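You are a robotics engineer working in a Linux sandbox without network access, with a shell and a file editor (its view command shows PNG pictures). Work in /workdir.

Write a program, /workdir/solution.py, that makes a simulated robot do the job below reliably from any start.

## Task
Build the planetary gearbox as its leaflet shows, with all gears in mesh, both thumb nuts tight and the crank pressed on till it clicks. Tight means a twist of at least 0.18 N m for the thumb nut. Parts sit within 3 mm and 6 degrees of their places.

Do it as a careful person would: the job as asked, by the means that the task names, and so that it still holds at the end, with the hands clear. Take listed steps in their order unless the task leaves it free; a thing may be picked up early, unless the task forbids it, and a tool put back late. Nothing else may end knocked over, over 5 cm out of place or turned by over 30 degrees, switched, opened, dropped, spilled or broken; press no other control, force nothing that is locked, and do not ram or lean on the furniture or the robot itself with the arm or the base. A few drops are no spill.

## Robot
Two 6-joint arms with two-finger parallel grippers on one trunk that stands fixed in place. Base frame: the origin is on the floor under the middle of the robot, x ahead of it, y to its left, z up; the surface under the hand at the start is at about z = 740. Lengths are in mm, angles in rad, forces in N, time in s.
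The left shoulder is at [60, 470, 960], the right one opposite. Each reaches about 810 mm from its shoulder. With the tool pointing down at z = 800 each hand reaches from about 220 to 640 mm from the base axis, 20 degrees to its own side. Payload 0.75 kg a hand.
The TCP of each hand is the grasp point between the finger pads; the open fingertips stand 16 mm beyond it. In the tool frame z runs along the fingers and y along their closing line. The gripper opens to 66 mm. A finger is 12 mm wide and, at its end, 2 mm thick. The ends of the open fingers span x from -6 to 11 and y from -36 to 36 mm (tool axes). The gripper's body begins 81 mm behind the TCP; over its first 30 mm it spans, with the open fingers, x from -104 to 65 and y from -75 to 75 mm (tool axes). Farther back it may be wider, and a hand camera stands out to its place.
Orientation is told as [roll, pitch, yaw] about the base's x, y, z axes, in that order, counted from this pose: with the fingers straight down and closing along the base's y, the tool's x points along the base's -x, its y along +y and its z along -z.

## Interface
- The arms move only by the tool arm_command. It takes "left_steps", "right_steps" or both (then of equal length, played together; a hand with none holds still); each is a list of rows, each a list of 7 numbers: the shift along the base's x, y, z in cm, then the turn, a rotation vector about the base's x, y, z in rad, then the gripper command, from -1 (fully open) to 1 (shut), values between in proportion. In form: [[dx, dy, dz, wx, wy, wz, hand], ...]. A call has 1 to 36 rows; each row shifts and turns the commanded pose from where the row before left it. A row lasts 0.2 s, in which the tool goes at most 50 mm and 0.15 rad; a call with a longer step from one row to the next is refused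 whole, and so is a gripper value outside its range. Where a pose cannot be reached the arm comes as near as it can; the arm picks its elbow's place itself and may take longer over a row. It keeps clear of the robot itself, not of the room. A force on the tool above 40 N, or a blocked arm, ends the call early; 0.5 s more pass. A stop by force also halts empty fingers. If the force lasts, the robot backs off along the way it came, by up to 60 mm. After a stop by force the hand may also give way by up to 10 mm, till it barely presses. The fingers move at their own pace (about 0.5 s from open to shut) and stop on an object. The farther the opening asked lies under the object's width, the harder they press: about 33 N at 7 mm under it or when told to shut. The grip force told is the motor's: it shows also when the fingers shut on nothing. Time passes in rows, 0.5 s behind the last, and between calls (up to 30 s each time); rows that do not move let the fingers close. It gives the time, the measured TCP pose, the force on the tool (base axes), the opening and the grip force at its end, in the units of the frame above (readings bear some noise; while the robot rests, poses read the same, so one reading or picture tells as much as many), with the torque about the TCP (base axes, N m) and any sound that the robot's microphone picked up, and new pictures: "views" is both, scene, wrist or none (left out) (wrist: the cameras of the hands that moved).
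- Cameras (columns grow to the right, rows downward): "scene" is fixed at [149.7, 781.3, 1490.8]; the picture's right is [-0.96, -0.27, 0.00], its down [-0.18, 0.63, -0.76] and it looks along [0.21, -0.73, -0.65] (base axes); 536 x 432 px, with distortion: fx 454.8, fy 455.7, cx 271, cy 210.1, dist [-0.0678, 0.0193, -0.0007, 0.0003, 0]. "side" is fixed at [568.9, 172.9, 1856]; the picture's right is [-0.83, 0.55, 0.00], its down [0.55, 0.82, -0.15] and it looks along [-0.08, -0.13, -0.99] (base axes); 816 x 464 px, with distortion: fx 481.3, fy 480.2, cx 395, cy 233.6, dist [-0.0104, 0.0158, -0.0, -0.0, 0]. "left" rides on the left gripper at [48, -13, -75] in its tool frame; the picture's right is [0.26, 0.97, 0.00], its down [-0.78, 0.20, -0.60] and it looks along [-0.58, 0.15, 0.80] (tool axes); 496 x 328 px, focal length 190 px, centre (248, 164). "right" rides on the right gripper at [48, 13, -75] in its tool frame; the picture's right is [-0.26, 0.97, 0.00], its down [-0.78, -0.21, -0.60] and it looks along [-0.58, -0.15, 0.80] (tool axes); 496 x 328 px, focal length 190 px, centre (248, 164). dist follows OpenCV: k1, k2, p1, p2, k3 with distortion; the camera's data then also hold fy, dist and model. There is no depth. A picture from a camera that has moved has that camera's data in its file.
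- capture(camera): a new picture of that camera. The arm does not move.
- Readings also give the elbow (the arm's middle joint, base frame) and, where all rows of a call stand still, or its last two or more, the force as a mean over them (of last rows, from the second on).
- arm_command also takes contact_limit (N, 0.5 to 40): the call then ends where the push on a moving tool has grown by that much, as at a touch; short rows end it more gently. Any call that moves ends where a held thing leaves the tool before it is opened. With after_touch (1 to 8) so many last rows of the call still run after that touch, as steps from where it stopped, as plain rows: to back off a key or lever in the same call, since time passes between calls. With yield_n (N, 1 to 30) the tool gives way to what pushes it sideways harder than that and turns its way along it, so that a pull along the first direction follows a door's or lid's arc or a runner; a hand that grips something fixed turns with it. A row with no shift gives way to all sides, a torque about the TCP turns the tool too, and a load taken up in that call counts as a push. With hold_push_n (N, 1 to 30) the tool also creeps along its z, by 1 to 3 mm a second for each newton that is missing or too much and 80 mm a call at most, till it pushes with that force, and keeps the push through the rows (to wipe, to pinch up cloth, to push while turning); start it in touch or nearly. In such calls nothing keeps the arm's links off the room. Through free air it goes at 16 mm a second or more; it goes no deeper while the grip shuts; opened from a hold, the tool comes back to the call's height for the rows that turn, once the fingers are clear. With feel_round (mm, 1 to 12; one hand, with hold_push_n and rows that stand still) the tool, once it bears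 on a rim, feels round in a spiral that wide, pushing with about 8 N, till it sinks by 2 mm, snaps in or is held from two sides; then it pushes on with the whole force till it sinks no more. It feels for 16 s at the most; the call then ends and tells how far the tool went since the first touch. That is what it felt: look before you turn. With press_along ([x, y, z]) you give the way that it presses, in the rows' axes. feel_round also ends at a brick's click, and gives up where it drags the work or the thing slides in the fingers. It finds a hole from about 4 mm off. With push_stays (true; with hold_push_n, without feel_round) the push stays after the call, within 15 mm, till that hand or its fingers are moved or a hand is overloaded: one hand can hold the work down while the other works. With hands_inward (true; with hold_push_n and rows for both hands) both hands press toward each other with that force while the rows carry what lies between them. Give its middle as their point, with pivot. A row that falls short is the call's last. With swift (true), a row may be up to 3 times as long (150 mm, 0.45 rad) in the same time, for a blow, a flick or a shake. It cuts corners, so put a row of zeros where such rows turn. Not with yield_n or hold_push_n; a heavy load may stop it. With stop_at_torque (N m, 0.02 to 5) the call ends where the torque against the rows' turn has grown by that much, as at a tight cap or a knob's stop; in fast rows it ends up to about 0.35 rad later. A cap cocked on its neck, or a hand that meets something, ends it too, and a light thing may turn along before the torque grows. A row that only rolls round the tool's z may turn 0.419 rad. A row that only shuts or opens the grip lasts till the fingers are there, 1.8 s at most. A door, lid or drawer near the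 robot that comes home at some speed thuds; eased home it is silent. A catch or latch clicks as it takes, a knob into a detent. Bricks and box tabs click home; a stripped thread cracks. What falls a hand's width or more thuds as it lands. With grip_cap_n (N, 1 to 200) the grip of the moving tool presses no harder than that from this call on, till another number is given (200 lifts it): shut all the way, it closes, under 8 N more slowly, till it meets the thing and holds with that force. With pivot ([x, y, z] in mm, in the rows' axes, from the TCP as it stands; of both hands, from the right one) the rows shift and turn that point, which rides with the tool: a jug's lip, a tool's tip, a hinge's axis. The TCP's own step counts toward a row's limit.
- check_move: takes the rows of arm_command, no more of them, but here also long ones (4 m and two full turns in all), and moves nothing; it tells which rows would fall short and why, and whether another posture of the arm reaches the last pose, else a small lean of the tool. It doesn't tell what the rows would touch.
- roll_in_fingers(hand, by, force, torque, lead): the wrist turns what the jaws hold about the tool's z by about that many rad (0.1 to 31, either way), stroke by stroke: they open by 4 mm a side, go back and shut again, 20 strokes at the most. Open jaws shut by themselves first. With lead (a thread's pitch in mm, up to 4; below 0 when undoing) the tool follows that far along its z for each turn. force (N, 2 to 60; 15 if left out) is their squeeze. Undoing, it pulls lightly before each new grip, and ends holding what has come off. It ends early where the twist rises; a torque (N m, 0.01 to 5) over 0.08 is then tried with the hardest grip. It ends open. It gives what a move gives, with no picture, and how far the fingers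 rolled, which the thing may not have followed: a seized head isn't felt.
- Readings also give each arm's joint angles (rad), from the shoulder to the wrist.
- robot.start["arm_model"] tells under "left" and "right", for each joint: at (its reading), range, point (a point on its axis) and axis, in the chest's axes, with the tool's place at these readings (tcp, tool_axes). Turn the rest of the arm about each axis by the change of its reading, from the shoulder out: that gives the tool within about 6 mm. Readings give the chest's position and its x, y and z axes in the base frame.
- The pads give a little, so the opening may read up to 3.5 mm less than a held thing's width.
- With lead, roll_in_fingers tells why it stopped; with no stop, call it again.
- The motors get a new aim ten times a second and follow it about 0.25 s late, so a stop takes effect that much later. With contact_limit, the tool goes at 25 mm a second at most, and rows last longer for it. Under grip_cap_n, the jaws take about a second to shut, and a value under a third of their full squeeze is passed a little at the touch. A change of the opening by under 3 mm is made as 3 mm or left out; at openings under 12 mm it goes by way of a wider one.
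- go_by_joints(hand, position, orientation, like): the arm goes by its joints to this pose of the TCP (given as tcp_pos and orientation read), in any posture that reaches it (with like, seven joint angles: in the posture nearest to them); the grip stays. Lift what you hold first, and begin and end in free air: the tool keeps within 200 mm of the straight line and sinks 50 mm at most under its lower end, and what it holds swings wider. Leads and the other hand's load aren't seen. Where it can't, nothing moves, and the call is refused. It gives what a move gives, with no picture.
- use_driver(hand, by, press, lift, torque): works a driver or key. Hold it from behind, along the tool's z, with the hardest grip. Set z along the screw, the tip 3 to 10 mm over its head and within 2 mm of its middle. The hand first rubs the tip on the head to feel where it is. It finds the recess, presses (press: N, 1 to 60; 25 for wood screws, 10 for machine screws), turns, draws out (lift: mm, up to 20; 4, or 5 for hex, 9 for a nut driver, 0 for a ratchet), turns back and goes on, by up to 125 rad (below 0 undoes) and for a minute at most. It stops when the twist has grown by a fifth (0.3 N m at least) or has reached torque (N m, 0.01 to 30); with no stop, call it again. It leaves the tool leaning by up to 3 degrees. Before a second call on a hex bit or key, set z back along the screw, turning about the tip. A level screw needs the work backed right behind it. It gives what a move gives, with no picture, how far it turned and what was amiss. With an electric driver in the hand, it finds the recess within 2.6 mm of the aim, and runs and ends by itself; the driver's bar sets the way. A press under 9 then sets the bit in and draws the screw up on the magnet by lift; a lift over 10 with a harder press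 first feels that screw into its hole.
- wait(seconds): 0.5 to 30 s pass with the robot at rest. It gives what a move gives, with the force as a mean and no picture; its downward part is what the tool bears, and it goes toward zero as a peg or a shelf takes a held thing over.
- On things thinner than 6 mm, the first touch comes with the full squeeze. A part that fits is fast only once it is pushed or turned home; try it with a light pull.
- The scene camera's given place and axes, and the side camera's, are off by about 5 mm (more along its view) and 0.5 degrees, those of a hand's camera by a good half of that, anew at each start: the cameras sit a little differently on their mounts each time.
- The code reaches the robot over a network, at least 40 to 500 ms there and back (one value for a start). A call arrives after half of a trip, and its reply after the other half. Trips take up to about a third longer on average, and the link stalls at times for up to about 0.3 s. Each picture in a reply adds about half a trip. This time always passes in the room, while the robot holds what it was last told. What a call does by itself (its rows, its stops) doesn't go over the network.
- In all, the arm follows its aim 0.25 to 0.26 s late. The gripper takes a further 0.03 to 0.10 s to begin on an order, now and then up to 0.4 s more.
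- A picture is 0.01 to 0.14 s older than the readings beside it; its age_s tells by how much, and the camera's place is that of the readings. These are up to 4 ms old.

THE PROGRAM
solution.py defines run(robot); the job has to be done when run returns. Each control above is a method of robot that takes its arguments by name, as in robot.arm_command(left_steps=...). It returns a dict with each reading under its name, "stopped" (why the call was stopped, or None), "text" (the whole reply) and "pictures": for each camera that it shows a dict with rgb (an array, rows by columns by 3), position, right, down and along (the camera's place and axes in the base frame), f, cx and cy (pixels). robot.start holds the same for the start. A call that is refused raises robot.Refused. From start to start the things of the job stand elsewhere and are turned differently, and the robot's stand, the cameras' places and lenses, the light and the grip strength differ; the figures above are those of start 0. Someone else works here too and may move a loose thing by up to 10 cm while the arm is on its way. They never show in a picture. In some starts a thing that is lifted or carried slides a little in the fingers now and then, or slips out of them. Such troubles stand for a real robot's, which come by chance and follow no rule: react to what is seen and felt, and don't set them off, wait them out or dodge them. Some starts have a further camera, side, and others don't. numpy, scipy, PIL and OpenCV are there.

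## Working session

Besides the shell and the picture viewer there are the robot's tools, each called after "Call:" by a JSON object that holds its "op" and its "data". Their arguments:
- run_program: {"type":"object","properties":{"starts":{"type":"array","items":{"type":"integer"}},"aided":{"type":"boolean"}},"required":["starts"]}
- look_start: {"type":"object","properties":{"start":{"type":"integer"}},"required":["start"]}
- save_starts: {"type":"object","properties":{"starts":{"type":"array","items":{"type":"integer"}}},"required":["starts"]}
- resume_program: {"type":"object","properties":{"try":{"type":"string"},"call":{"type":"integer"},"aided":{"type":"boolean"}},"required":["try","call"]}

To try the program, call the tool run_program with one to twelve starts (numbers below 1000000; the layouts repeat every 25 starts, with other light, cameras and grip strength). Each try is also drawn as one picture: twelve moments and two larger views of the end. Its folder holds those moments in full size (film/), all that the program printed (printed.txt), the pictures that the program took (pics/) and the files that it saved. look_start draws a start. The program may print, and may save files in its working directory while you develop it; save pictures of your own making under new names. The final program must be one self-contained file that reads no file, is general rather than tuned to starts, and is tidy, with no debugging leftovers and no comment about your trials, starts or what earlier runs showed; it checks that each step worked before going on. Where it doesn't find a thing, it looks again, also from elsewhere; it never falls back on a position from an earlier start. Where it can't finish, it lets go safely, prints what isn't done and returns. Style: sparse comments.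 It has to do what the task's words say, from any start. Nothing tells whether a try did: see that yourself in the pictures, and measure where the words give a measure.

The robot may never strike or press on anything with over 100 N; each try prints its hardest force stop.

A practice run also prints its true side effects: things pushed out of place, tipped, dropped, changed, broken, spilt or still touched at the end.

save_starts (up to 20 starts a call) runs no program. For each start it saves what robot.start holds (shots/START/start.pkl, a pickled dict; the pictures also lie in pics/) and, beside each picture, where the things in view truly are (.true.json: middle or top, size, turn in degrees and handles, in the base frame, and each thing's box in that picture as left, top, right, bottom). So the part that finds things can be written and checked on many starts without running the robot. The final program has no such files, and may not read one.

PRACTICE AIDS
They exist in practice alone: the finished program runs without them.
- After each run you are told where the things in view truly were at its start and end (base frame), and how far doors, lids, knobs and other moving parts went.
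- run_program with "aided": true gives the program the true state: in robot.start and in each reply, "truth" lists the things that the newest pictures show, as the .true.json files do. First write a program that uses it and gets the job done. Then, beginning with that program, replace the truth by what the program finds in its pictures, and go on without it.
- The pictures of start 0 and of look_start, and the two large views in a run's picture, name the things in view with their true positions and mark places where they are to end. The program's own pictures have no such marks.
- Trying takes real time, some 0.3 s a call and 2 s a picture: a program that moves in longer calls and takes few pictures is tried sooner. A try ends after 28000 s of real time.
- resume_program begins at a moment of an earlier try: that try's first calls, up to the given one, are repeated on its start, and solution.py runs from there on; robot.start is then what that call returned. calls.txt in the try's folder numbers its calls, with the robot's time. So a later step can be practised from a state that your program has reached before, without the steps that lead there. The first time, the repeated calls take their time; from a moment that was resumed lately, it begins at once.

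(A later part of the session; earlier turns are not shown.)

```bash
cd /workdir && cat src/e_arm.py
```

```text
# ---------------------------------------------------------------- the hand

OPEN, TIP = 66.0, 16.0
SEEN_AT = np.array([0.0, -0.48, 1.0])


def prism(profile, y0, y1):
    return np.array([[x, y, z] for y in (y0, y1) for x, z in profile], float)


# Convex blocks in the tool's axes; a finger's y counts from its pad.
FINGER = [np.vstack([prism([(-2.5, 16), (8, 16)], 0, 1.6), prism([(-21.5, -40), (19.5, -40)], 5.3, 25)]),
          prism([(19, -39), (25, -47), (27.6, -52), (27.6, -57), (24, -60.5), (19, -61), (-24, -61), (-21.5, -40)], 6, 25),
          prism([(20, -60), (22, -78), (-24, -78), (-24, -60)], 6, 26)]
BODY = [prism([(-40, -79), (40, -79), (40, -150), (-40, -150)], -76, 76),
        prism([(-104, -81), (-40, -81), (-40, -150), (-110, -150)], -28, 28),
        prism([(38, -70), (66, -78), (70, -130), (38, -130)], -36, 36)]
FINGER_PLANES, BODY_PLANES = ([np.unique(ConvexHull(b).equations.round(4), axis=0) for b in part] for part in (FINGER, BODY))


def hand_gap(T, width, points, enough=15.0):
    """How far the points stay from the hand with its tool at T."""
    P = apply(inv(T), points)
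    P[:, 1] = np.abs(P[:, 1])
    beside = P[(P[:, 1] < width / 2 + 26 + enough) & (np.abs(P[:, 0]) < 28 + enough) & (P[:, 2] < TIP + enough)] - [0, width / 2, 0]
    behind = P[P[:, 2] < enough - 70]
    low = apply(T, np.vstack(BODY))[:, 2].min() - TABLE - 10
    return min(low, *((Q @ planes[:, :3].T + planes[:, 3]).max(1).min(initial=enough)
                      for Q, blocks in ((beside, FINGER_PLANES), (behind, BODY_PLANES)) for planes in blocks))


class FingerLines:
    """The long straight edges of the open fingers, as the hand's camera sees them."""
    paint = "black"

    def __init__(self, width):
        rows = []
        for a, b, out in (([8.95, 3.07, 12], [15.5, 16.69, -20], 1), ([-4.07, 0.6, 11], [-18.15, 4.34, -30], -1)):
            for side in (-1, 1):
                P = (np.linspace(a, b, 32) + [0, width / 2, 0]) * [1, side, 1]
                rows.append(np.c_[P, np.tile(np.r_[unit(P[-1] - P[0]), out, 0.5 * out * side, 0], (32, 1))])
        self.rows = np.vstack(rows)

    def outline(self, eye):
        return self.rows[:, :3], self.rows[:, 3:6], self.rows[:, 6:], np.ones(len(self.rows), bool)


# ---------------------------------------------------------------- the arms

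class Arm:
    """One arm. Poses are true ones as far as its calibration knows; q are joint readings."""
    LOW = np.array([-2.9, -1.7, 0.4, -2.9, 0.16, -2.98])
    HIGH = np.array([2.9, 1.21, 2.95, 2.9, 2.12, 2.98])
    PLAY = np.array([5.5, 12.5, 5, 2, 2, 4.5]) * 1e-3
    STIFFNESS = np.array([150, 200, 170, 100, 150, 10])
    # Doubts of the calibration: joint zeros, the shoulder's place, the hand's seat.
    DOUBT = np.r_[np.full(6, 2.5 * DEG), np.full(3, 3.0), np.full(3, 1.5), np.full(3, 0.4 * DEG)]

    def __init__(self, robot, name):
        self.robot, self.name = robot, name
        self.side = -1 if name == "left" else 1
        self.shoulder = np.array([60.0, -470.0 * self.side, 960.0])
        self.errors = np.zeros(len(self.DOUBT))
        self.grip, self.clicked = -1.0, False
        # The held part, its pose in the tool's frame as last seen and as gripped, and where it lay.
        self.held = self.carried = self.gripped = self.taken_from = None
        self.take(robot.start)
        self.mount = self.told_mount = inv(self.reading) @ Picture(robot.start["pictures"][name]).read
        self.forget_aim()

    def take(self, reply):
        turn = Rotation.from_euler("xyz", reply[self.name + "_orientation"]).as_matrix()
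        self.reading = pose(reply[self.name + "_tcp_pos"], turn @ DOWN)
        self.q = self.joints(self.reading)
        self.width = reply[self.name + "_gripper_width"]
        self.force = np.array(reply[self.name + "_ft_force"])
        self.twist = -np.dot(reply[self.name + "_ft_torque"], self.reading[:3, 2])
        self.clicked |= any(sound in str(reply.get("heard")) for sound in ("snap", "click"))
        self.reply = reply

    @staticmethod
    def lifted(q):
        """The aim that leaves the joints at q under the arm's own weight."""
        upper, fore = 60 * np.cos(q[1]) + 300 * np.sin(q[1]), 300 * np.sin(q[1] + q[2])
        return q - 1e-3 * np.array([0, 0.065 * (upper + fore) - 9, 0.04 * fore - 4, 0, 0, 0])

    def forget_aim(self):
        """After a stop the robot aims at where the arm is. The lag is each joint's, falling and rising."""
        self.aim, self.lag = self.lifted(self.q), np.array([self.PLAY, -self.PLAY])

    def forward(self, q):
        R = rot_z(self.side * q[0]) @ rot_y(q[1])
        p = self.shoulder + R @ [60, 0, 300]
        R = R @ rot_y(q[2])
        wrist = p + 300 * R[:, 2]
        R = R @ rot_z(self.side * q[3]) @ rot_y(q[4]) @ rot_z(self.side * q[5])
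        return pose(wrist + 200 * R[:, 2], R)

    def joints(self, T):
        w = T[:3, 3] - 200 * T[:3, 2] - self.shoulder
        upper, crook = np.hypot(60, 300), np.arctan2(60, 300)
        bend = np.arccos(np.clip((w @ w - upper ** 2 - 300 ** 2) / (600 * upper), -1, 1))
        lift = np.arctan2(norm(w[:2]), w[2]) - np.arctan2(300 * np.sin(bend), upper + 300 * np.cos(bend))
        M = (rot_z(heading(w)) @ rot_y(lift + bend)).T @ T[:3, :3]
        return np.array([self.side * heading(w), lift - crook, bend + crook, self.side * heading(M[:, 2]),
                         np.arccos(np.clip(M[2, 2], -1, 1)), self.side * np.arctan2(M[2, 1], -M[2, 0])])

    def tool_at(self, q, errors=None):
        e = self.errors if errors is None else errors
        return nudged(shifted(self.forward(q + e[:6]), e[6:9]), e[9:15])

    @property
    def tool(self):
        return self.tool_at(self.q)

    def solve(self, T):
        e = self.errors
        return self.joints(shifted(T, -e[6:9]) @ inv(nudged(np.eye(4), e[9:15]))) - e[:6]

    def room(self, T):
        """How far the joints stay from their ends at T, in rad; below zero it is out of reach."""
        q = self.solve(T)
        return min((q - self.LOW).min(), (self.HIGH - q).min())

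    def straight(self, q0, q1, shares):
        p0, p1 = self.forward(q0)[:3, 3], self.forward(q1)[:3, 3]
        return [self.joints(pose(p0 + s * (p1 - p0), self.forward(q0 + s * (q1 - q0))[:3, :3])) for s in shares]

    def path(self, poses, pace):
        """Joint readings row by row, straight from pose to pose and eased at both ends."""
        rows, q0 = [], self.q
        for T in poses:
            q1 = self.solve(T)
            move = offset(self.forward(q0), self.forward(q1))
            n = int(max(norm(move[:3]) / pace, norm(move[3:]) / 0.11, abs(q1[5] - q0[5]) / 0.11)) + 1
            steps = np.r_[0.4, np.ones(n - 1), 0.7, 0.3] if n > 1 else np.ones(1)
            rows += self.straight(q0, q1, np.cumsum(steps) / steps.sum())
            q0 = q1
        return rows

    def go(self, *poses, pace=32.0, free=True, **options):
        """Moves through the poses, aiming beyond each joint's friction. Tells why it stopped, if it did."""
        aims, last, way = [], self.q, np.zeros(6)
        for q in self.path(poses, pace):
            moves = np.abs(q - last) > 4e-4
            way = np.where(moves, np.sign(q - last), way)
            last = np.where(moves, q, last)
            aims.append(self.lifted(q) - self.lag.mean(0) + way * (self.lag[0] - self.lag[1]) / 2)
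        before = self.q
        stopped = self.play(aims, **options)
        if free and not stopped:
            self.learn(way, np.abs(self.q - before).max() > 0.05)
        return stopped

    def learn(self, way, far):
        if far:
            self.lag = 0.4 * self.lag + 0.6 * np.array([self.PLAY, -self.PLAY])
        for j in np.flatnonzero(way):
            k = int(way[j] > 0)
            miss = self.lifted(self.q)[j] - self.aim[j] - self.lag[k, j]
            self.lag[k, j] += miss * (0.3 if far else 0.45)
            self.lag[1 - k, j] += miss * (0.3 if far else 0.2)
        middle = self.lag.mean(0)
        play = np.clip((self.lag[0] - self.lag[1]) / 2, 0.4 * self.PLAY, 1.8 * self.PLAY)
        self.lag = np.array([middle + play, middle - play])

    def play(self, aims, still=1, **options):
        rows, A = [], self.forward(self.aim)
        for q in aims:
            B = self.forward(q)
            shift, turn = B[:3, 3] - A[:3, 3], rotvec(B[:3, :3] @ A[:3, :3].T)
            n = int(max(norm(shift) / 48, norm(turn) / 0.145)) + 1
            rows += [[*(shift / n / 10), *(turn / n), self.grip]] * n
            A = B
        rows += [[0, 0, 0, 0, 0, 0, self.grip]] * still
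        for k in range(0, len(rows), 36):
            self.take(self.robot.arm_command(**{self.name + "_steps": rows[k:k + 36]}, **options))
            if self.reply["stopped"]:
                self.forget_aim()
                return self.reply["stopped"]
        self.aim = aims[-1] if aims else self.aim
        return None

    def roll(self, angle, **options):
        """Turns the tool about its z by the last joint alone."""
        n = int(abs(angle) / 0.144) + 1
        return self.play([self.aim + np.eye(6)[5] * self.side * angle * k / n for k in range(1, n + 1)], **options)

    def rolled(self, T, angle):
        """T turned about its z till the last joint stands at that angle."""
        return T @ pose(R=rot_z(angle - self.side * self.solve(T)[5]))

    def rest(self, T=None, push=0.0):
        """Aims so that the arm would rest at T, or where it is, pushing straight down with that force."""
        q = self.q if T is None else self.solve(T)
        lever = np.array([self.forward(q + step)[2, 3] for step in 1e-3 * np.eye(6)]) - self.forward(q)[2, 3]
        return self.play([self.lifted(q) - self.lag.mean(0) - push * lever / self.STIFFNESS], still=2)

    def feel(self):
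        """Feels round for the way down, and tells whether it came to bear. If not, it backs off till
        the robot notes the change of force and so aims anew."""
        bears = self.play([], still=5, hold_push_n=5, feel_round=4)
        if not bears:
            self.forget_aim()
            self.go(shifted(self.tool, 10 * UP), pace=3, free=False, contact_limit=0.5)
        return bool(bears)

    def miss(self, T):
        return T[:3, 3] - self.tool[:3, 3]

    def settle(self, T, across=0.6, height=1.2, tries=5):
        for _ in range(tries):
            miss = self.miss(T)
            if norm(miss[:2]) < across and abs(miss[2]) < height and norm(offset(self.tool, T)[3:]) < 0.012 + 0.006 * across:
                break
            self.go(T)

    def set_opening(self, width):
        self.grip = float(np.clip(1 - 2 * width / OPEN, -1, 1))

    def open_to(self, width, **options):
        self.set_opening(width)
        return self.play([], still=3, **options)

    def look(self):
        return self.view(self.robot.capture(camera=self.name)["pictures"][self.name])

    def view(self, shot):
        """A picture of the hand's camera, with its place and with the fingers masked."""
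        pic = Picture(shot)
        pic.arm, pic.q = self, self.joints(pic.read @ inv(self.told_mount))
        hidden = np.zeros(pic.free.shape, np.uint8)
        for side in (-1, 1):
            for block, margin in zip(FINGER, (4, 9, 12)):
                uv = pic.project(apply(inv(self.mount), (block + [0, self.width / 2, 0]) * [1, side, 1]))
                hull = cv2.convexHull(np.clip(uv, -3000, 3000).round().astype(np.int32))
                cv2.fillConvexPoly(hidden, hull, 1)
                cv2.polylines(hidden, [hull], True, 1, margin)
        pic.free = 1 - hidden.astype(np.float32)
        v, u = np.nonzero(pic.free[::4, ::4])
        eye = pic.eye
        rays = pic.rays(4 * np.c_[u, v]) @ eye[:3, :3].T
        x = eye[0, 3] + rays[:, 0] * (eye[2, 3] - TABLE) / np.maximum(-rays[:, 2], 1e-3)
        near = (x > 250) & (x < 660)
        if near.sum() > 400:
            pic.balance(pic.raw[4 * v[near], 4 * u[near]])
        return pic

    def eye(self, q, errors=None):
        return self.tool_at(q, errors) @ self.mount

    def find_mount(self, shots):
        """Where the camera sits, from how the open fingers show in its pictures."""
        lines, told = [(FingerLines(self.width), np.eye(4))], inv(self.told_mount)
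        spread, found = [3, 3, 3, 0.001, 0.001, 0.001], []
        for shot in shots:
            pic = Picture(shot)
            fits = [fit_pose(pic, lines, nudged(told, [x, y, 0, 0, 0, 0]), spread, reaches=(10, 5, 2), prior=told)
                    for x, y in ((0, 0), (4, 0), (-4, 0), (0, 4), (0, -4))]
            best = max(fits, key=lambda fit: fit.score)
            if best.score > 0.55:
                found.append(offset(told, best.T))
        if found:
            self.mount = inv(nudged(told, np.median(found, 0)))

    def viewpoint(self, point, distance, turn=0.0, lean=0.0):
        """A tool pose within reach that shows the point clear of the fingers, or None."""
        out = heading(point - self.shoulder)
        for tilt in np.arange(lean, 56 * DEG, 5 * DEG):
            R = rot_z(out) @ rot_y(-tilt) @ rot_z(turn - out) @ DOWN
            T = pose(point - R @ apply(self.mount, distance * unit(SEEN_AT)), R)
            if self.room(T) > 0.05:
                return T
        return None
```

```bash
cd /workdir && cat src/g_bench.py
```

```text
# ---------------------------------------------------------------- the bench

LEANS = (0, 12, -12, 22, -22, 29, -29, 35, -35, 40, -40, 44, -44, -48)


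class Trouble(Exception):
    pass


class Part:
    """A part with its pose T. Once it is built in, seat is its pose on the base."""

    def __init__(self, name, footing, rest=0):
        self.name, self.shape, self.seat, self.tight = name, SHAPES[name], None, False
        self.lay(footing, rest)

    def lay(self, footing, rest):
        self.T, self.rest = footing @ RESTS[self.name][rest], rest

    @property
    def footing(self):
        return self.T @ inv(RESTS[self.name][self.rest])

    @property
    def middle(self):
        return apply(self.T, (self.shape.low + self.shape.high) / 2)

    @property
    def points(self):
        return apply(self.T, self.shape.skin)


def holds(name, rest):
    """Where the fingertips can take a part: their middle, the closing direction and the width."""
    if name == "ring":
        return [(polar(48.6, a) + 10 * UP, a, 11.5) for a in np.arange(5, 360, 10) * DEG if abs(np.sin(a)) > 0.7]
    if name in CARRIERS:
        height = 13.2 if name == "green" else 15.8
        return [(polar(10.6, a) + height * UP, a, 53.2) for a in np.arange(3) * 2 * PI / 3]
    if name == "bridge":
        return [(np.array([x, 0, 1.5]), PI / 2, 36.0) for x in (0, -20, 20)]
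    if name == "crank" and rest:
        side = RESTS[name][rest][1, 2]
        return [(np.array([15.1, 5 * side, 3]), 0.0, 54.0), (np.array([0, 6 * side, 4]), PI / 2, 12.0)]
    if name == "crank":
        return [(np.array([0, 0, 3.5]), PI / 2, 24.0)]
    height, width = dict(base=(40, 10), bearing=(1.5, 24), planet=(7, 33), sun=(16.5, 18), nut=(4, 25))[name]
    return [(height * UP, a, width) for a in np.arange(15, 180, 30 if name == "planet" else 15) * DEG]


def spare_holds(name):
    """Holds that are only good for moving a part on the table: a carrier's pins."""
    pins = PINS if name in CARRIERS else ()
    return [(pin + (SHAPES[name].high[2] - 10) * UP, a, 10.0) for pin in pins for a in np.arange(0, 180, 20) * DEG]


class Grasp:
    """A way to hold a part; T is the tool's pose in the part's frame."""

    def __init__(self, arm, part, middle, closing, width, lean):
        rise = 4 * np.cos(lean) + 5.25 * abs(np.sin(lean))
        pads = pose(middle + rise * UP, rot_z(closing - PI / 2) @ DOWN @ rot_y(lean))
        self.T = inv(RESTS[part.name][part.rest]) @ pads @ pose([0 if part.name == "nut" and not lean else -2.6, 0, 4 - TIP])
        self.arm, self.width, self.lean, self.cost = arm, width, lean, 0.0
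        self.opening = min(width + 14, OPEN)


class Bench:
    """What is on the table, and how to look at it, pick it up and put it down."""

    def __init__(self, robot):
        self.robot = robot
        self.arms = [Arm(robot, name) for name in ("left", "right")]
        self.parts, self.groups, self.leaflet = [], [], np.zeros((0, 3))
        self.active, self.put_area, self.sweeps = None, None, 0

    def named(self, name):
        return [part for part in self.parts if part.name == name]

    @property
    def base(self):
        bases = self.named("base")
        if not bases:
            raise Trouble("the base wasn't found")
        return bases[0]

    def built(self, name=None):
        return [part for part in self.parts if part.seat is not None and name in (None, part.name)]

    def loose(self, name=None):
        return [part for part in self.parts if part.seat is None and part.name != "base" and name in (None, part.name)]

    def obstacles(self, near, without=(), within=190.0):
        points = np.vstack([self.leaflet] + [part.points for part in self.parts if part not in without])
        return points[norm(points[:, :2] - near[:2], axis=1) < within]

    def screens(self, near, without=()):
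        return [(p.shape, p.T) for p in self.parts if p not in without and norm(p.middle - near) < 130]

    # ------------------------------------------------ getting about

    def use(self, arm):
        """Only one arm works at a time; the other waits at its side."""
        if self.active not in (None, arm):
            self.park(self.active)
        self.active = arm

    def park(self, arm):
        self.travel(arm, pose([300, -450 * arm.side, 940], DOWN))

    def aloft(self, arm, T, height):
        T = shifted(T, UP * max(height - T[2, 3], 0))
        for _ in range(40):
            if arm.room(T) > 0 and T[0, 3] < 610:
                break
            T = shifted(T, 6 * unit((arm.shoulder - T[:3, 3]) * [1, 1, 0]))
        return T

    def travel(self, arm, T, **options):
        """Goes to T over everything on the way."""
        a, b = arm.tool[:3, 3], T[:3, 3]
        hang, spread = TIP + 4, 60.0
        if arm.held:
            hang = max(hang, a[2] - apply(arm.tool @ arm.carried, arm.held.shape.skin)[:, 2].min())
            spread = max(spread, norm(apply(arm.carried, arm.held.shape.skin)[:, :2], axis=1).max())
        points = np.vstack([p.points for p in self.parts if p is not arm.held] + [[*a[:2], TABLE + 25]])
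        along = np.clip((points - a)[:, :2] @ (b - a)[:2] / max(norm((b - a)[:2]) ** 2, 1), 0, 1)
        beside = norm((points - a - along[:, None] * (b - a))[:, :2], axis=1)
        height = points[beside < spread + 60, 2].max() + hang + 14
        for _ in range(6):
            start, end = (arm.solve(self.aloft(arm, U, height)) for U in (arm.tool, T))
            way = [arm.tool_at(q) for q in arm.straight(start, end, np.linspace(0, 1, 14)[1:-1])]
            if all(hand_gap(U, OPEN, self.obstacles(U[:3, 3], [arm.held])) > 6 for U in way):
                break
            height += 15
        stopped = arm.go(self.aloft(arm, arm.tool, height), self.aloft(arm, T, height), T, **options)
        if stopped:
            raise Trouble(f"the {arm.name} arm was stopped on its way: {stopped}")

    # ------------------------------------------------ looking

    def scan(self, arm, points, distance=270.0):
        self.use(arm)
        arm.set_opening(OPEN)
        pics = []
        for k, point in enumerate(points):
            T = arm.viewpoint(point, distance, arm.side * (0.6 if k % 2 else 0.16), max(point[0] - 480, 0) * 0.002)
            if T is not None:
                self.travel(arm, T)
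                pics.append(arm.look())
        return pics

    def sweep(self):
        pics, shift = [], (0, 45, -45)[self.sweeps % 3]
        self.sweeps += 1
        for arm in self.arms:
            rows = [(x, 410) for x in range(290, 700, 100)] + [(x, 90) for x in range(690, 200, -100)]
            pics += self.scan(arm, [np.array([x - abs(shift) / 2, shift - arm.side * y - 20, TABLE]) for x, y in rows])
        return pics

    def survey(self):
        """Finds all parts, the leaflet and the usable table, and calibrates the arms on the parts."""
        for arm in self.arms:
            self.use(arm)
            arm.open_to(OPEN)
            self.park(arm)
            arm.find_mount([self.robot.start["pictures"][arm.name], arm.look().shot])
        pics = self.search(calibrated=False)
        ys = np.vstack([self.base.points] + [part.points for part in self.parts])[:, 1]
        self.put_area = np.array([[find_edge(pics), ys.min() - 10], [640, ys.max() + 10]])
        sheet = find_leaflet(pics)
        ys = np.arange(-LEAFLET_HALF - 8, LEAFLET_HALF + 9, 8) if sheet is not None else np.arange(-400, 401, 8)
        face = [[0.55 * z - 3, y, z] for y in ys for z in np.arange(0, 270, 12)]
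        self.leaflet = apply(flat_pose(680, 0) if sheet is None else sheet, face)

    def search(self, calibrated=True):
        """Looks all over the table for the parts that aren't built in, from new places while some are missing."""
        built = self.built() if len(self.built()) > 1 else []
        wanted = {name: n - sum(part.name == name for part in built) for name, n in COUNT.items()}
        names, pics, sightings = [name for name in wanted if wanted[name]], [], []
        for _ in range(3):
            new = self.sweep()
            for pic in new if built else ():
                pic.hide(np.vstack([part.points for part in built]))
            if not pics and not calibrated:
                rough = [seen for pic in new for seen in detect(pic, names, 10)]
                for gate in (35, 18):
                    calibrate(self.arms, choose(gather(rough, gate), wanted))
            pics += new
            sightings += [seen for pic in new for seen in detect(pic, names, 3)]
            groups = choose(gather(sightings, 14), wanted)
            footings = calibrate(self.arms, groups + self.groups)
            if len(groups) == sum(wanted.values()):
                break
        self.parts = built + [Part(g[0].name, footing, g[0].rest) for g, footing in zip(groups, footings)]
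        self.groups += groups
        return pics

    def inspect(self, arm, part, doubt=2.0):
        """Looks for a loose part where it is thought to be, and notes where it is."""
        pic, screens = arm.look(), self.screens(part.middle, [part])
        doubt = 0.25 if part.name == "bearing" else doubt
        seen = max((sight(pic, part.name, part.footing, part.rest, doubt, reaches, screens) for reaches in ((3, 2), (8, 4, 2))),
                   key=lambda s: s.fit.score)
        if seen.fit.score < 0.42 or seen.fit.share < 0.3:
            return None
        part.lay(seen.T, seen.rest)
        return seen

    # ------------------------------------------------ picking and putting

    def reach_cost(self, arm, T, opening, others, rise=45.0, least=1.5):
        """How awkward it is to bring the hand down to T; infinite where it can't be done."""
        room = min(arm.room(T), arm.room(shifted(T, rise * UP)))
        gap = min(hand_gap(T, opening, others), hand_gap(shifted(T, 45 * UP), OPEN, others)) if room > 0.02 else 0
        return 12 / (gap + 1.5 - least) + 0.1 / room + 0.3 * abs(arm.solve(T)[5]) if gap > least else np.inf

    def grasps(self, part, leans=(0,)):
        """The feasible grasps of a loose part, the best first."""
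        others, own, found = self.obstacles(part.middle, [part]), part.points, []
        places = holds(part.name, part.rest) + (spare_holds(part.name) if leans == LEANS else [])
        for arm, (middle, closing, width), flip, lean in itertools.product(self.arms, places, (0, PI), leans):
            grasp = Grasp(arm, part, middle, closing + flip, width, lean * DEG)
            T = part.T @ grasp.T
            grasp.cost = self.reach_cost(arm, T, grasp.opening, others) + abs(lean) / 15 + 0.04 * norm(middle[:2])
            if grasp.cost < np.inf and hand_gap(T, grasp.opening, own) > 0.5:
                found.append(grasp)
        return sorted(found, key=lambda grasp: grasp.cost)

    def pick(self, part, grasp):
        """Closes the fingers on the part."""
        arm, planned = grasp.arm, part.T
        self.use(arm)
        arm.set_opening(OPEN)
        self.travel(arm, shifted(part.T @ grasp.T, 45 * UP))
        seen = [self.inspect(arm, part)]
        if not seen[0] or norm(offset(planned, part.T)[:3]) > 15:
            raise Trouble(f"the {part.name} isn't where it was")
        arm.set_opening(grasp.opening)
        for k, height in enumerate((16, 0, 0)):
            target = shifted(self.levelled(part, planned) @ grasp.T, height * UP)
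            if k == 2 and norm(arm.miss(target)[:2]) < 1.8:
                break
            arm.go(target, pace=12)
            arm.settle(target, *((0.7, 1.0) if height == 0 else (1.2, 3.0)))
            seen.append(self.inspect(arm, part, 1.0))
        if part.name != "bearing":
            self.groups.append([s for s in seen if s])
        arm.taken_from = self.levelled(part, planned)
        self.close_on(part, grasp)
        arm.carried = arm.gripped = inv(arm.tool) @ arm.taken_from
        arm.carried[1, 3] = inv(grasp.T)[1, 3]

    def close_on(self, part, grasp):
        arm = grasp.arm
        arm.open_to(0)
        if abs(arm.width - grasp.width) > 5:
            self.let_go(arm, grasp.opening)
            raise Trouble(f"the {part.name} wasn't gripped")
        arm.held = part

    def levelled(self, part, like):
        """The part's pose, lying flat and turned as much like the given pose as its symmetry allows."""
        footing, rest = part.footing, RESTS[part.name][part.rest]
        yaw = yaw_of(like @ inv(rest))
        yaw += wrap(yaw_of(footing) - yaw, PERIOD[part.name] or 1e-9)
        return flat_pose(*footing[:3, 3], yaw) @ rest

    def let_go(self, arm, opening, rise=45.0):
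        arm.rest()
        arm.open_to(opening)
        arm.held = None
        arm.go(self.aloft(arm, arm.tool, arm.tool[2, 3] + rise), pace=15)

    def check_hold(self, arm, pic):
        """Refits the held part in the fingers, where it may have slid or swung."""
        part, pads = arm.held, pose([2.6, 0, TIP - 4])
        if arm.width < 3:
            arm.held = None
            raise Trouble(f"the {part.name} slipped out of the fingers")
        held, T = [(part.shape, inv(pads) @ arm.gripped)], inv(arm.mount) @ pads
        fit = fit_pose(pic, held, T, [1, 1, 1, 0.01, 0.01, 0.04], reaches=(5, 3, 2))
        slid = max((fit_pose(pic, held, nudged(T, [x, 0, z, 0, swing, 0]), [4, 1, 4, 0.02, 0.15, 0.05], prior=T)
                    for x, z, swing in ((0, 0, 0), (-3, 0, 0), (3, 0, 0), (0, 4, 0), (0, 0, 0.2), (0, 0, -0.2))), key=lambda f: f.score)
        if slid.score > max(fit.score + 0.1, 0.4):
            arm.carried = arm.gripped = arm.mount @ slid.T @ held[0][1]
        elif fit.score > 0.3:
            arm.carried = arm.mount @ fit.T @ held[0][1]
        part.T = arm.tool @ arm.carried

    def lower(self, arm, T):
        """Lowers the tool to T in short steps, and tells how far above it something stopped it."""
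        while True:
            height = max(-arm.miss(T)[2] - 8, -2.5)
            arm.go(shifted(T, height * UP), pace=4, free=False)
            if height < -2 or -arm.miss(T)[2] > height + 4.5:
                return -arm.miss(T)[2]

    def put(self, arm, T, opening):
        """Puts the held part down on the table, at the pose T."""
        part = arm.held
        self.travel(arm, shifted(T, 25 * UP) @ inv(arm.carried))
        self.check_hold(arm, arm.look())
        self.lower(arm, T @ inv(arm.carried))
        part.T = arm.tool @ arm.carried
        self.let_go(arm, opening)

    def spots(self, part, keep_out, rest, takers):
        """Footings at which the part would lie clear of everything and near one of these arms, and their costs."""
        free = np.zeros(((AREA[1] - AREA[0]) / GRID).astype(int), np.uint8)

        def cell(P):
            return tuple(np.moveaxis(np.clip(((P[..., :2] - AREA[0]) / GRID).astype(int), 0, np.array(free.shape) - 1), -1, 0))
        (x0, x1), (y0, y1) = cell(self.put_area)
        free[x0:x1, y0:y1] = 1
        for P in [self.leaflet[self.leaflet[:, 2] < TABLE + 130], *keep_out] + [p.points for p in self.parts if p is not part]:
            cv2.fillConvexPoly(free, cv2.convexHull(np.int32(np.c_[cell(P)[::-1]])), 0)
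        away = cv2.distanceTransform(free, cv2.DIST_L2, 3) * GRID
        outline = apply(RESTS[part.name][rest], part.shape.skin) * [1, 1, 0]
        outline = outline[np.unique((outline / 8).round(), axis=0, return_index=True)[1]]
        grid = np.array(list(itertools.product(*(np.arange(a, b, 15) for a, b in self.put_area.T))))
        far = np.min([norm(grid - arm.shoulder[:2], axis=1) for arm in takers], 0)
        effort = norm(grid - part.T[:2, 3], axis=1) / 300 + np.maximum(far - 530, 0) / 25
        found = []
        for yaw in yaw_of(part.footing) + np.arange(0, 360, 20) * DEG:
            clear = away[cell(grid[:, None] + (outline @ rot_z(yaw).T)[:, :2])].min(1)
            cost = effort + 40 / np.clip(clear, 1, 45) + 0.3 * abs(wrap(yaw - yaw_of(part.footing)))
            found += [(cost[k], flat_pose(*grid[k], yaw=yaw)) for k in np.flatnonzero((clear > 14) & (far < 610))]
        found.sort(key=lambda pair: pair[0])
        return np.reshape([footing for _, footing in found], (-1, 4, 4)), [cost for cost, _ in found]

    def plan_move(self, part, grasps, serves, takers, keep_out=(), tips=()):
        """A grasp and a pose to put the part down in, if possible one that serves what comes next.
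        With tips it is to stand up there, short of upright by one of these angles."""
        rest, plans = 0 if tips else part.rest, []
        footings, costs = self.spots(part, keep_out, rest, takers)
        for grasp in {(g.arm, g.lean): g for g in grasps[::-1]}.values():
            arm = grasp.arm
            for extra, way in [(5 * abs(tip), self.tipped(part, grasp, tip)) for tip in tips] or [(0, RESTS[part.name][rest])]:
                tools, taken = footings @ way @ grasp.T, []
                near = np.flatnonzero(norm(tools[:, :3, 3] - 200 * tools[:, :3, 2] - arm.shoulder, axis=1) < 600)
                for k in np.r_[near[:60], near[60::len(near) // 100 + 1]]:
                    T = tools[k]
                    if len(taken) < 4 and all(norm(T - U) > 25 for U in taken) and arm.room(T) > 0.02:
                        cost = self.reach_cost(arm, T, grasp.opening, self.obstacles(T[:3, 3], [part]))
                        if cost < np.inf:
                            plans.append((grasp.cost + costs[k] + extra + cost, grasp, footings[k], footings[k] @ way))
                            taken.append(T)
        if not plans:
            raise Trouble(f"there is no way to move the {part.name}")
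        plans.sort(key=lambda plan: plan[0])
        was = part.T, part.rest
        for _, grasp, footing, T in plans[:40] + plans[:1]:
            part.lay(footing, rest)
            if serves(part):
                break
        part.T, part.rest = was
        return grasp, T

    @staticmethod
    def tipped(part, grasp, tip):
        """The part's pose over its footing when it is tipped about its x and rests on an edge or a fingertip."""
        T = pose(R=rot([tip, 0, 0]))
        lowest = np.vstack([part.shape.skin, apply(grasp.T, [[-2.5, 0, TIP], [8, 0, TIP]])])
        return shifted(T, -UP * apply(T, lowest)[:, 2].min())

    def move_aside(self, part, serves, takers, keep_out=()):
        grasp, T = self.plan_move(part, self.grasps(part, LEANS), serves, takers, keep_out)
        self.pick(part, grasp)
        self.put(grasp.arm, T, grasp.opening)
        part.lay(on_table(part.footing), part.rest)
        self.inspect(grasp.arm, part)
```

```bash
cd /workdir && cat src/h_job.py
```

```text
# ---------------------------------------------------------------- the job

ORDER = ["bearing", "green", "ring", *["planet"] * 3, "red", "ring", *["planet"] * 3, "sun", "bridge", "nut", "nut", "crank"]
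# The height of each part's underside on the base, and how far above it the part first meets its guide.
SEAT = dict(bearing=[10], green=[19], ring=[31, 51], planet=[36] * 3 + [56] * 3, red=[36], sun=[56], bridge=[71], nut=[79, 79], crank=[81])
ENTRY = dict(bearing=[55], green=[46], ring=[61, 41], planet=[15] * 6, red=[29], sun=[14], bridge=[21], nut=[13, 13], crank=[12])
# How far above its seat a part may be let go; the fingers take it as deep as they fit.
DROPS = dict(planet=(4, 5.5, 7, 8.5), nut=(6,), crank=(1,))
# How far above its seat a part may seem to stand; a nut rests on its thread, the bearing shows poorly.
LEEWAY = dict(nut=10.5, bearing=20.0)
STROKE = 2.85
# The twist to aim for, with a margin for its noisy reading.
TWIST = 0.3
# Small moves of the gearbox to try when it isn't seen at its place, the least first.
SHIFTS = [flat_pose(9 * x, 9 * y, 0, 0.1 * turn) for x, y, turn in sorted(itertools.product(range(-6, 7), repeat=3), key=norm)]


class Job(Bench):
    # ------------------------------------------------ bringing the base within reach of both arms

    @property
    def home(self):
        return np.array([max(352.0, self.put_area[0, 0] + 80), 0.0])

    def home_cost(self, T):
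        """Zero where both arms reach the post from above, and an arm with a nut on its side reaches both studs."""
        sides = {np.sign(nut.T[1, 3]) for nut in self.named("nut")} or {1}
        yaw = min(max(abs(wrap(yaw_of(T) - side * 35 * DEG, PI)) - 22 * DEG, 0) for side in sides)
        return max(norm(T[:2, 3] - self.home) - 15, 0) / 20 + yaw / (10 * DEG)

    @staticmethod
    def way(A, B, steps):
        turn = wrap(yaw_of(B) - yaw_of(A))
        return [flat_pose(*(A[:2, 3] + s * (B - A)[:2, 3]), yaw=yaw_of(A) + s * turn) for s in np.linspace(0, 1, steps)]

    def in_the_way(self, goal):
        way, found = self.way(self.base.T, goal, 9), []
        for part in self.loose():
            points = part.points[::5]
            gaps = [(np.abs(apply(inv(T), points)[:, :2]) - PLATE).max(1).min() for T in way]
            if (gaps < np.r_[0, 8, np.full(6, 14), 22]).any():
                found.append(part)
        return found

    def plan_base(self):
        """The next move of the base: its grasp, its goal and the parts that lie in the way."""
        base, plans = self.base, []
        grasps = self.grasps(base, LEANS)
        for x, y, yaw in itertools.product((-6, 0, 6), (-7, 0, 7), np.arange(-170, 181, 10) * DEG):
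            goal = flat_pose(*(self.home + [x, y]), yaw=yaw)
            turn = abs(wrap(yaw - yaw_of(base.T)))
            if turn < 100 * DEG:
                blockers, home = self.in_the_way(goal), self.home_cost(goal)
                plans.append((len(blockers) + 0.3 * turn + (home + 3) * (home > 0) + norm([x, y]) / 30, goal, blockers))
        for _, goal, blockers in sorted(plans, key=lambda plan: plan[0]):
            for grasp in grasps:
                if all(grasp.arm.room(shifted(T, 40 * UP) @ grasp.T) > 0.03 for T in self.way(base.T, goal, 5)[:0:-1]):
                    return grasp, goal, blockers
        raise Trouble("the base is out of reach")

    def bring_base(self):
        for _ in range(14):
            if self.home_cost(self.base.T) < 0.5:
                self.base.seat = np.eye(4)
                return
            self.base.seat = None
            grasp, goal, blockers = self.plan_base()
            if blockers:
                keep_out = [apply(T, self.base.shape.skin * [1.08, 1.1, 1]) for T in self.way(self.base.T, goal, 9)]
                movable = [part for part in blockers if self.grasps(part, LEANS)] or blockers
                self.move_aside(movable[0], self.grasps, self.arms, keep_out)
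            else:
                self.move_base(grasp, goal)
        raise Trouble("the base couldn't be brought within reach")

    def move_base(self, grasp, goal):
        """Carries the base by its post, just off the table."""
        base, arm = self.base, grasp.arm
        self.pick(base, grasp)
        lag, way = arm.lag.copy(), self.way(base.T, goal, 6)
        for T in way[:1] + way + [goal]:
            arm.go(shifted(T, 12 * UP) @ inv(arm.carried), pace=10)
        arm.lag = lag
        arm.go(goal @ inv(arm.carried), pace=3, free=False)
        base.T = on_table(arm.tool @ arm.carried)
        self.let_go(arm, grasp.opening, 70)
        if not self.inspect(arm, base):
            raise Trouble("the base isn't where it was put")

    # ------------------------------------------------ seats

    def seats(self, name):
        """The poses on the base that the next part of this kind may take."""
        level = len(self.built(name))
        z, turns = SEAT[name][level], np.arange(0, 360, 30) * DEG
        if name in ("ring", "bridge"):
            return [flat_pose(0, 0, z, yaw) for yaw in (0, PI)]
        if name == "nut":
            far = np.sign(self.base.T[0, 0])
            return [flat_pose((-far if level else far) * STUD_X, 0, z, yaw) for yaw in turns]
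        if name in ("red", "sun"):
            carrier = self.built("green" if name == "red" else "red")[0]
            return [flat_pose(0, 0, z, 4 * yaw_of(carrier.seat) + yaw) for yaw in turns]
        if name == "planet":
            carrier = self.built("green" if level < 3 else "red")[0]
            pins = apply(flat_pose(0, 0, z, yaw_of(carrier.seat)), PINS)
            free = [pin for pin in pins if all(norm(p.seat[:3, 3] - pin) > 15 for p in self.built(name))]
            return [flat_pose(*pin, 15 * DEG - 2 * heading(pin) + yaw) for pin in free for yaw in turns]
        return [flat_pose(0, 0, z, yaw) for yaw in turns]

    def best_seat(self, part, arm, hold, opening):
        """The cost and the pose of the handiest seat for a part with the tool at hold."""
        others = self.obstacles(self.base.middle, [part])
        drop = DROPS.get(part.name, [0])[-1]
        rise = ENTRY[part.name][len(self.built(part.name))] + 25 - drop
        return min(((self.reach_cost(arm, self.base.T @ shifted(seat, drop * UP) @ hold, opening, others, rise, 0.2), seat)
                    for seat in self.seats(part.name)), key=lambda pair: pair[0])

    def takers(self, part):
        """The arms that could seat this part."""
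        upright = Part(part.name, part.footing)
        grasps = [Grasp(arm, upright, middle, closing + flip, width, 0)
                  for arm in self.arms for middle, closing, width in holds(part.name, 0) for flip in (0, PI)]
        return [arm for arm in self.arms
                if any(self.best_seat(part, arm, g.T, g.width + 5)[0] < np.inf for g in grasps if g.arm is arm)] or self.arms

    def plan_fit(self, parts):
        """The best way to take one of these parts straight to its seat: the part and its grasp, or None."""
        plans = []
        for part in parts:
            grasps = [] if part.rest else self.grasps(part)
            for arm in self.arms:
                for grasp in [g for g in grasps if g.arm is arm][:1 if PERIOD[part.name] < 1 else 6]:
                    plans.append((grasp.cost + self.best_seat(part, arm, grasp.T, grasp.width + 5)[0], part, grasp))
        cost, *plan = min(plans, key=lambda plan: plan[0], default=[np.inf])
        return plan if cost < np.inf else None

    def fetch(self, name):
        """Takes a part of this kind in a grasp that can seat it, after moving or turning it where need be."""
        for _ in range(5):
            parts = self.loose(name)
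            if not parts:
                raise Trouble(f"the {name} wasn't found")
            plan = self.plan_fit(parts)
            if plan:
                self.pick(*plan)
                return plan
            part = min(parts, key=lambda p: min((g.cost for g in self.grasps(p, LEANS)), default=np.inf))
            if not part.rest:
                self.move_aside(part, lambda p: self.plan_fit([p]), self.takers(part))
            elif self.tipping_grasps(part):
                self.tip_up(part)
            else:
                self.move_aside(part, self.tipping_grasps, self.arms)
        raise Trouble(f"the {name} can't be taken to its seat")

    def tipping_grasps(self, part):
        return [g for g in self.grasps(part, (-44, -36, -29, 38, 29, 21)) if g.T[2, 2] < -0.3 and abs(g.T[0, 1]) > 0.9]

    def tip_up(self, part):
        """Turns the crank from its side onto its underside."""
        side = np.sign(RESTS[part.name][part.rest][2, 1])
        tips = [side * a * DEG for a in (0, 9, 18, 27)]
        grasp, T = self.plan_move(part, self.tipping_grasps(part), lambda p: self.plan_fit([p]), self.takers(part), tips=tips)
        self.pick(part, grasp)
        self.put(grasp.arm, T, grasp.opening)
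        part.lay(on_table(part.T), 0)
        if not self.inspect(grasp.arm, part):
            raise Trouble("the crank didn't stand up")

    # ------------------------------------------------ fitting

    def place_gearbox(self, T):
        for part in self.built():
            part.T = T @ part.seat

    def match_gearbox(self, pic, T, reaches=(7, 4, 2)):
        """The fit of the base and of what is fixed to it, near the pose T."""
        back = inv(pic.eye)
        level = back @ flat_pose(*T[:3, 3], yaw_of(T))
        fixed = [part for part in self.built() if part.name in ("base", "ring", "bridge")]
        screens = [(part.shape, level @ part.seat) for part in self.built() if part not in fixed]
        screens += [(part.shape, back @ part.T) for part in [pic.arm.held] if part]
        return fit_pose(pic, [(part.shape, part.seat) for part in fixed], level, [6, 6, 2, 0.008, 0.008, 0.1], screens, reaches)

    def find_gearbox(self, pic, guesses, tries):
        """Places the gearbox by the picture, trying ever farther round the guesses while nothing fits well."""
        fit = max((self.match_gearbox(pic, T, (5, 3, 2)) for T in guesses), key=lambda fit: fit.score)
        least = max(fit.score + 0.08, 0.38)
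        for k, (shift, T) in enumerate(itertools.islice(itertools.product(SHIFTS, guesses), tries)):
            if fit.score > (0.47 if k < 60 else 0.36):
                break
            other = self.match_gearbox(pic, T @ shift)
            fit = other if other.score > max(least, fit.score) else fit
        if fit.score < 0.3:
            raise Trouble("the base isn't where it was")
        self.place_gearbox(pic.eye @ fit.T)

    def refind_gearbox(self):
        """Looks for the gearbox from farther off."""
        was = self.base.T
        pic = self.scan(self.handiest_arm(pose(was[:3, 3] + 100 * UP, DOWN)), [self.base.middle])[0]
        plates = [T for T, _, _ in candidates(pic, "base", np.clip([was[:2, 3] - 150, was[:2, 3] + 150], *AREA))]
        self.find_gearbox(pic, [was] + [flat_pose(*T[:2, 3], yaw=yaw_of(was) + wrap(yaw_of(T) - yaw_of(was), PI)) for T in plates], 1500)

    def locate(self, arm, guesses=()):
        """Refits the gearbox, the turn of its top stage and the held part. Gives the picture."""
        pic = arm.look()
        if arm.held:
            self.check_hold(arm, pic)
        self.find_gearbox(pic, [self.base.T, *guesses], 300)
        if self.built("green") and not self.built("sun"):
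            self.match_stage(pic)
        return pic

    def match_stage(self, pic):
        """Finds how far the top carrier has turned; its planets roll along in their ring."""
        carrier = (self.built("red") or self.built("green"))[0]
        stage = [carrier] + [planet for planet in self.built("planet") if planet.seat[2, 3] > carrier.seat[2, 3] + 5]
        back = inv(pic.eye)
        screens = [(p.shape, back @ p.T) for p in self.built() + [pic.arm.held] if p and p not in stage]

        def seats(turn):
            return [flat_pose(0, 0, 0, turn) @ p.seat @ flat_pose(0, 0, 0, 0 if p is carrier else -3 * turn) for p in stage]
        scores = {turn: fit_pose(pic, [(p.shape, seat) for p, seat in zip(stage, seats(turn))], back @ self.base.T,
                                 [0.3, 0.3, 0.3, 0.003, 0.003, 0.001], screens, (2,)).score for turn in np.arange(-9, 10) * DEG}
        turn = max(scores, key=scores.get)
        if scores[turn] > 0.3:
            for part, seat in zip(stage, seats(turn)):
                part.seat = seat
            self.place_gearbox(self.base.T)

    def nearest_seat(self, name, seat):
        return min(self.seats(name), key=lambda other: norm(offset(seat, other) * [1, 1, 1, 30, 30, 30]))

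    def line_up(self, part, grasp):
        """Brings the held part just over its guide. Gives its seat."""
        arm, entry = grasp.arm, ENTRY[part.name][len(self.built(part.name))]
        seat = self.best_seat(part, arm, inv(arm.carried), grasp.width + 5)[1]

        def target(height):
            return shifted(self.base.T @ seat, (entry + height) * UP) @ inv(arm.carried)
        self.travel(arm, self.aloft(arm, target(25), TABLE + 125))
        self.locate(arm)
        for height in (12, 4, 4):
            seat = self.nearest_seat(part.name, seat)
            arm.go(target(height), pace=8)
            arm.settle(target(height), *((0.4, 1.5) if height < 5 else (1.5, 3)))
            self.locate(arm)
        seat = self.nearest_seat(part.name, seat)
        arm.settle(target(4), 0.4, 1.5)
        return seat

    def insert(self, part, grasp):
        """Lowers the held part to its seat, feeling for the way where it catches. Gives that seat."""
        arm, entry = grasp.arm, ENTRY[part.name][len(self.built(part.name))]
        for _ in range(4):
            seat = self.line_up(part, grasp)
            for drop in DROPS.get(part.name, [0]):
                T = self.base.T @ shifted(seat, drop * UP) @ inv(arm.carried)
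                if hand_gap(T, grasp.width + 5, self.obstacles(T[:3, 3], [part])) > 0.5:
                    break
            slack = min(4, entry - drop - 4)
            if self.lower(arm, T) > slack and not arm.feel():
                continue
            if -arm.miss(T)[2] < slack:
                return seat
        raise Trouble(f"the {part.name} doesn't go in")

    def standing_off(self, pic, part):
        """How high a built part is seen to stand over its seat."""
        back = inv(pic.eye)
        screens = [(shape, back @ T) for shape, T in self.screens(part.middle, [part])]
        fits = {z: fit_pose(pic, [(part.shape, np.eye(4))], back @ shifted(part.T, z * UP), [0.7, 0.7, 4, 0.03, 0.03, 0.15], screens, (5, 3, 2))
                for z in (0, 6, 13)}
        return (pic.eye @ fits[max(fits, key=lambda z: fits[z].score - 0.004 * z)].T)[2, 3] - part.T[2, 3]

    def fit(self, name, count):
        """Puts a part of this kind on its seat, and takes it up again if it stays short of it."""
        if len(self.built(name)) == count:
            return
        if len(self.built()) < 2:
            self.bring_base()
        part, grasp = self.fetch(name)
        arm = grasp.arm
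        for _ in range(3):
            part.seat = self.insert(part, grasp)
            part.T = self.base.T @ part.seat
            left_at = inv(self.base.T) @ arm.tool
            self.let_go(arm, grasp.width + 5, TABLE + 115 - part.T[2, 3])
            if self.standing_off(self.locate(arm), part) < LEEWAY.get(name, 4.5):
                return
            arm.go(self.base.T @ left_at, pace=8)
            arm.settle(self.base.T @ left_at, tries=3)
            part.seat = None
            self.close_on(part, grasp)
        raise Trouble(f"the {name} doesn't stay on its seat")

    # ------------------------------------------------ nuts and crank

    def handiest_arm(self, T):
        arm = max(self.arms, key=lambda arm: min(arm.room(arm.rolled(shifted(T, z * UP), 0)) for z in (0, 25)) + 0.1 * (arm is self.active))
        self.use(arm)
        return arm

    def screw_down(self):
        """Turns the loose nut down its stud, stroke by stroke, till it is tight."""
        nut = next(nut for nut in self.built("nut") if not nut.tight)

        def over_nut(height):
            return pose(apply(self.base.T, [*nut.seat[:2, 3], 86 + TIP + height]), DOWN)
        arm, drags, peaks, stopped, guesses = self.handiest_arm(over_nut(0)), [], [], None, []
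        arm.set_opening(39)
        self.travel(arm, arm.rolled(over_nut(25), 0))
        self.locate(arm)
        for _ in range(22):
            arm.go(arm.rolled(over_nut(4), -STROKE))
            drags.append(-arm.twist)
            self.locate(arm, guesses)
            arm.settle(arm.rolled(over_nut(0), -STROKE))
            arm.rest(arm.rolled(over_nut(0), -STROKE))
            arm.open_to(0)
            if abs(arm.width - 24.5) > 4:
                self.let_go(arm, 39)
                raise Trouble("the nut wasn't gripped")
            if stopped:
                peaks.append(self.tighten(arm, np.mean(drags)))
                guesses = [turned(self.base.T, -a * DEG * UP, nut.T[:3, 3]) for a in (7, 14, 21, 28, 35)]
                if max(peaks) > max(TWIST - 0.02 * len(peaks), 0.21):
                    nut.tight = True
                    self.let_go(arm, 39, 20)
                    self.locate(arm, guesses)
                    return
            if not stopped or peaks[-1] < 0.06:
                stopped = arm.roll(STROKE - arm.side * arm.q[5], still=0, stop_at_torque=0.12)
            self.let_go(arm, 39, 4)
        raise Trouble("the nut doesn't get tight")

    @staticmethod
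    def tighten(arm, drag):
        """Turns on in small steps while the twist grows, bearing down so that the base stays put.
        Gives the most twist that the nut took."""
        arm.rest(push=9)
        twists, means = [], [0.0]
        for step in range(60):
            arm.roll(0.03)
            twists.append(arm.twist - drag)
            means.append(sum(twists[-4:]) / 4)
            if means[-1] > TWIST or step > np.argmax(means) + 8:
                break
        return max(means)

    def press_crank(self):
        """Presses on the hub with a fingertip on either side of the shaft, till it clicks."""
        crank = self.built("crank")[0]

        def over_hub(height):
            return crank.T @ pose([0, 0, 12.5 + height], DOWN) @ pose([-2.6, 0, -TIP])
        arm = self.active if self.active.room(over_hub(20)) > 0.02 else self.handiest_arm(over_hub(0))
        arm.set_opening(17)
        self.travel(arm, over_hub(20))
        for height in (8, 4, 3):
            self.locate(arm)
            arm.settle(over_hub(height), 0.5, 1.5)
        arm.clicked = False
        self.lower(arm, over_hub(0))
        for push in range(8, 44, 3):
            if arm.clicked or arm.rest(over_hub(0), push):
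                break
        arm.rest(over_hub(0))
        arm.go(over_hub(30), pace=10)
        if not arm.clicked:
            raise Trouble("the crank didn't click")

    # ------------------------------------------------ the whole job

    def steps(self):
        yield "placing the base", self.bring_base
        for k, name in enumerate(ORDER):
            yield f"the {name}", functools.partial(self.fit, name, ORDER[:k + 1].count(name))
            if name == "nut":
                yield "tightening a nut", self.screw_down
        yield "pressing the crank on", self.press_crank

    def free_hands(self):
        for arm in self.arms:
            if arm.held and arm.width > 3:
                self.put(arm, arm.taken_from, arm.width + 12)
            arm.held = None

    def attempt(self, step):
        """Does a step; after a trouble it frees the hands, looks at the table anew and tries again."""
        for tries in range(5):
            try:
                if tries:
                    self.free_hands()
                    if len(self.built()) > 1:
                        self.refind_gearbox()
                    self.search()
                return step()
            except (Trouble, self.robot.Refused) as error:
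                trouble = error
        raise Trouble(trouble)

    def retire(self):
        for action in (self.free_hands, *(functools.partial(self.park, arm) for arm in self.arms)):
            try:
                action()
            except (Trouble, self.robot.Refused) as trouble:
                print(f"While clearing the hands: {trouble}.")


def run(robot):
    job = Job(robot)
    to_do = [("finding the parts", job.survey), *job.steps()]
    try:
        while to_do:
            job.attempt(to_do[0][1])
            del to_do[0]
    except Trouble as trouble:
        print(f"Stopped because {trouble}. Not done: {', '.join(what for what, _ in to_do)}.")
    job.retire()
```

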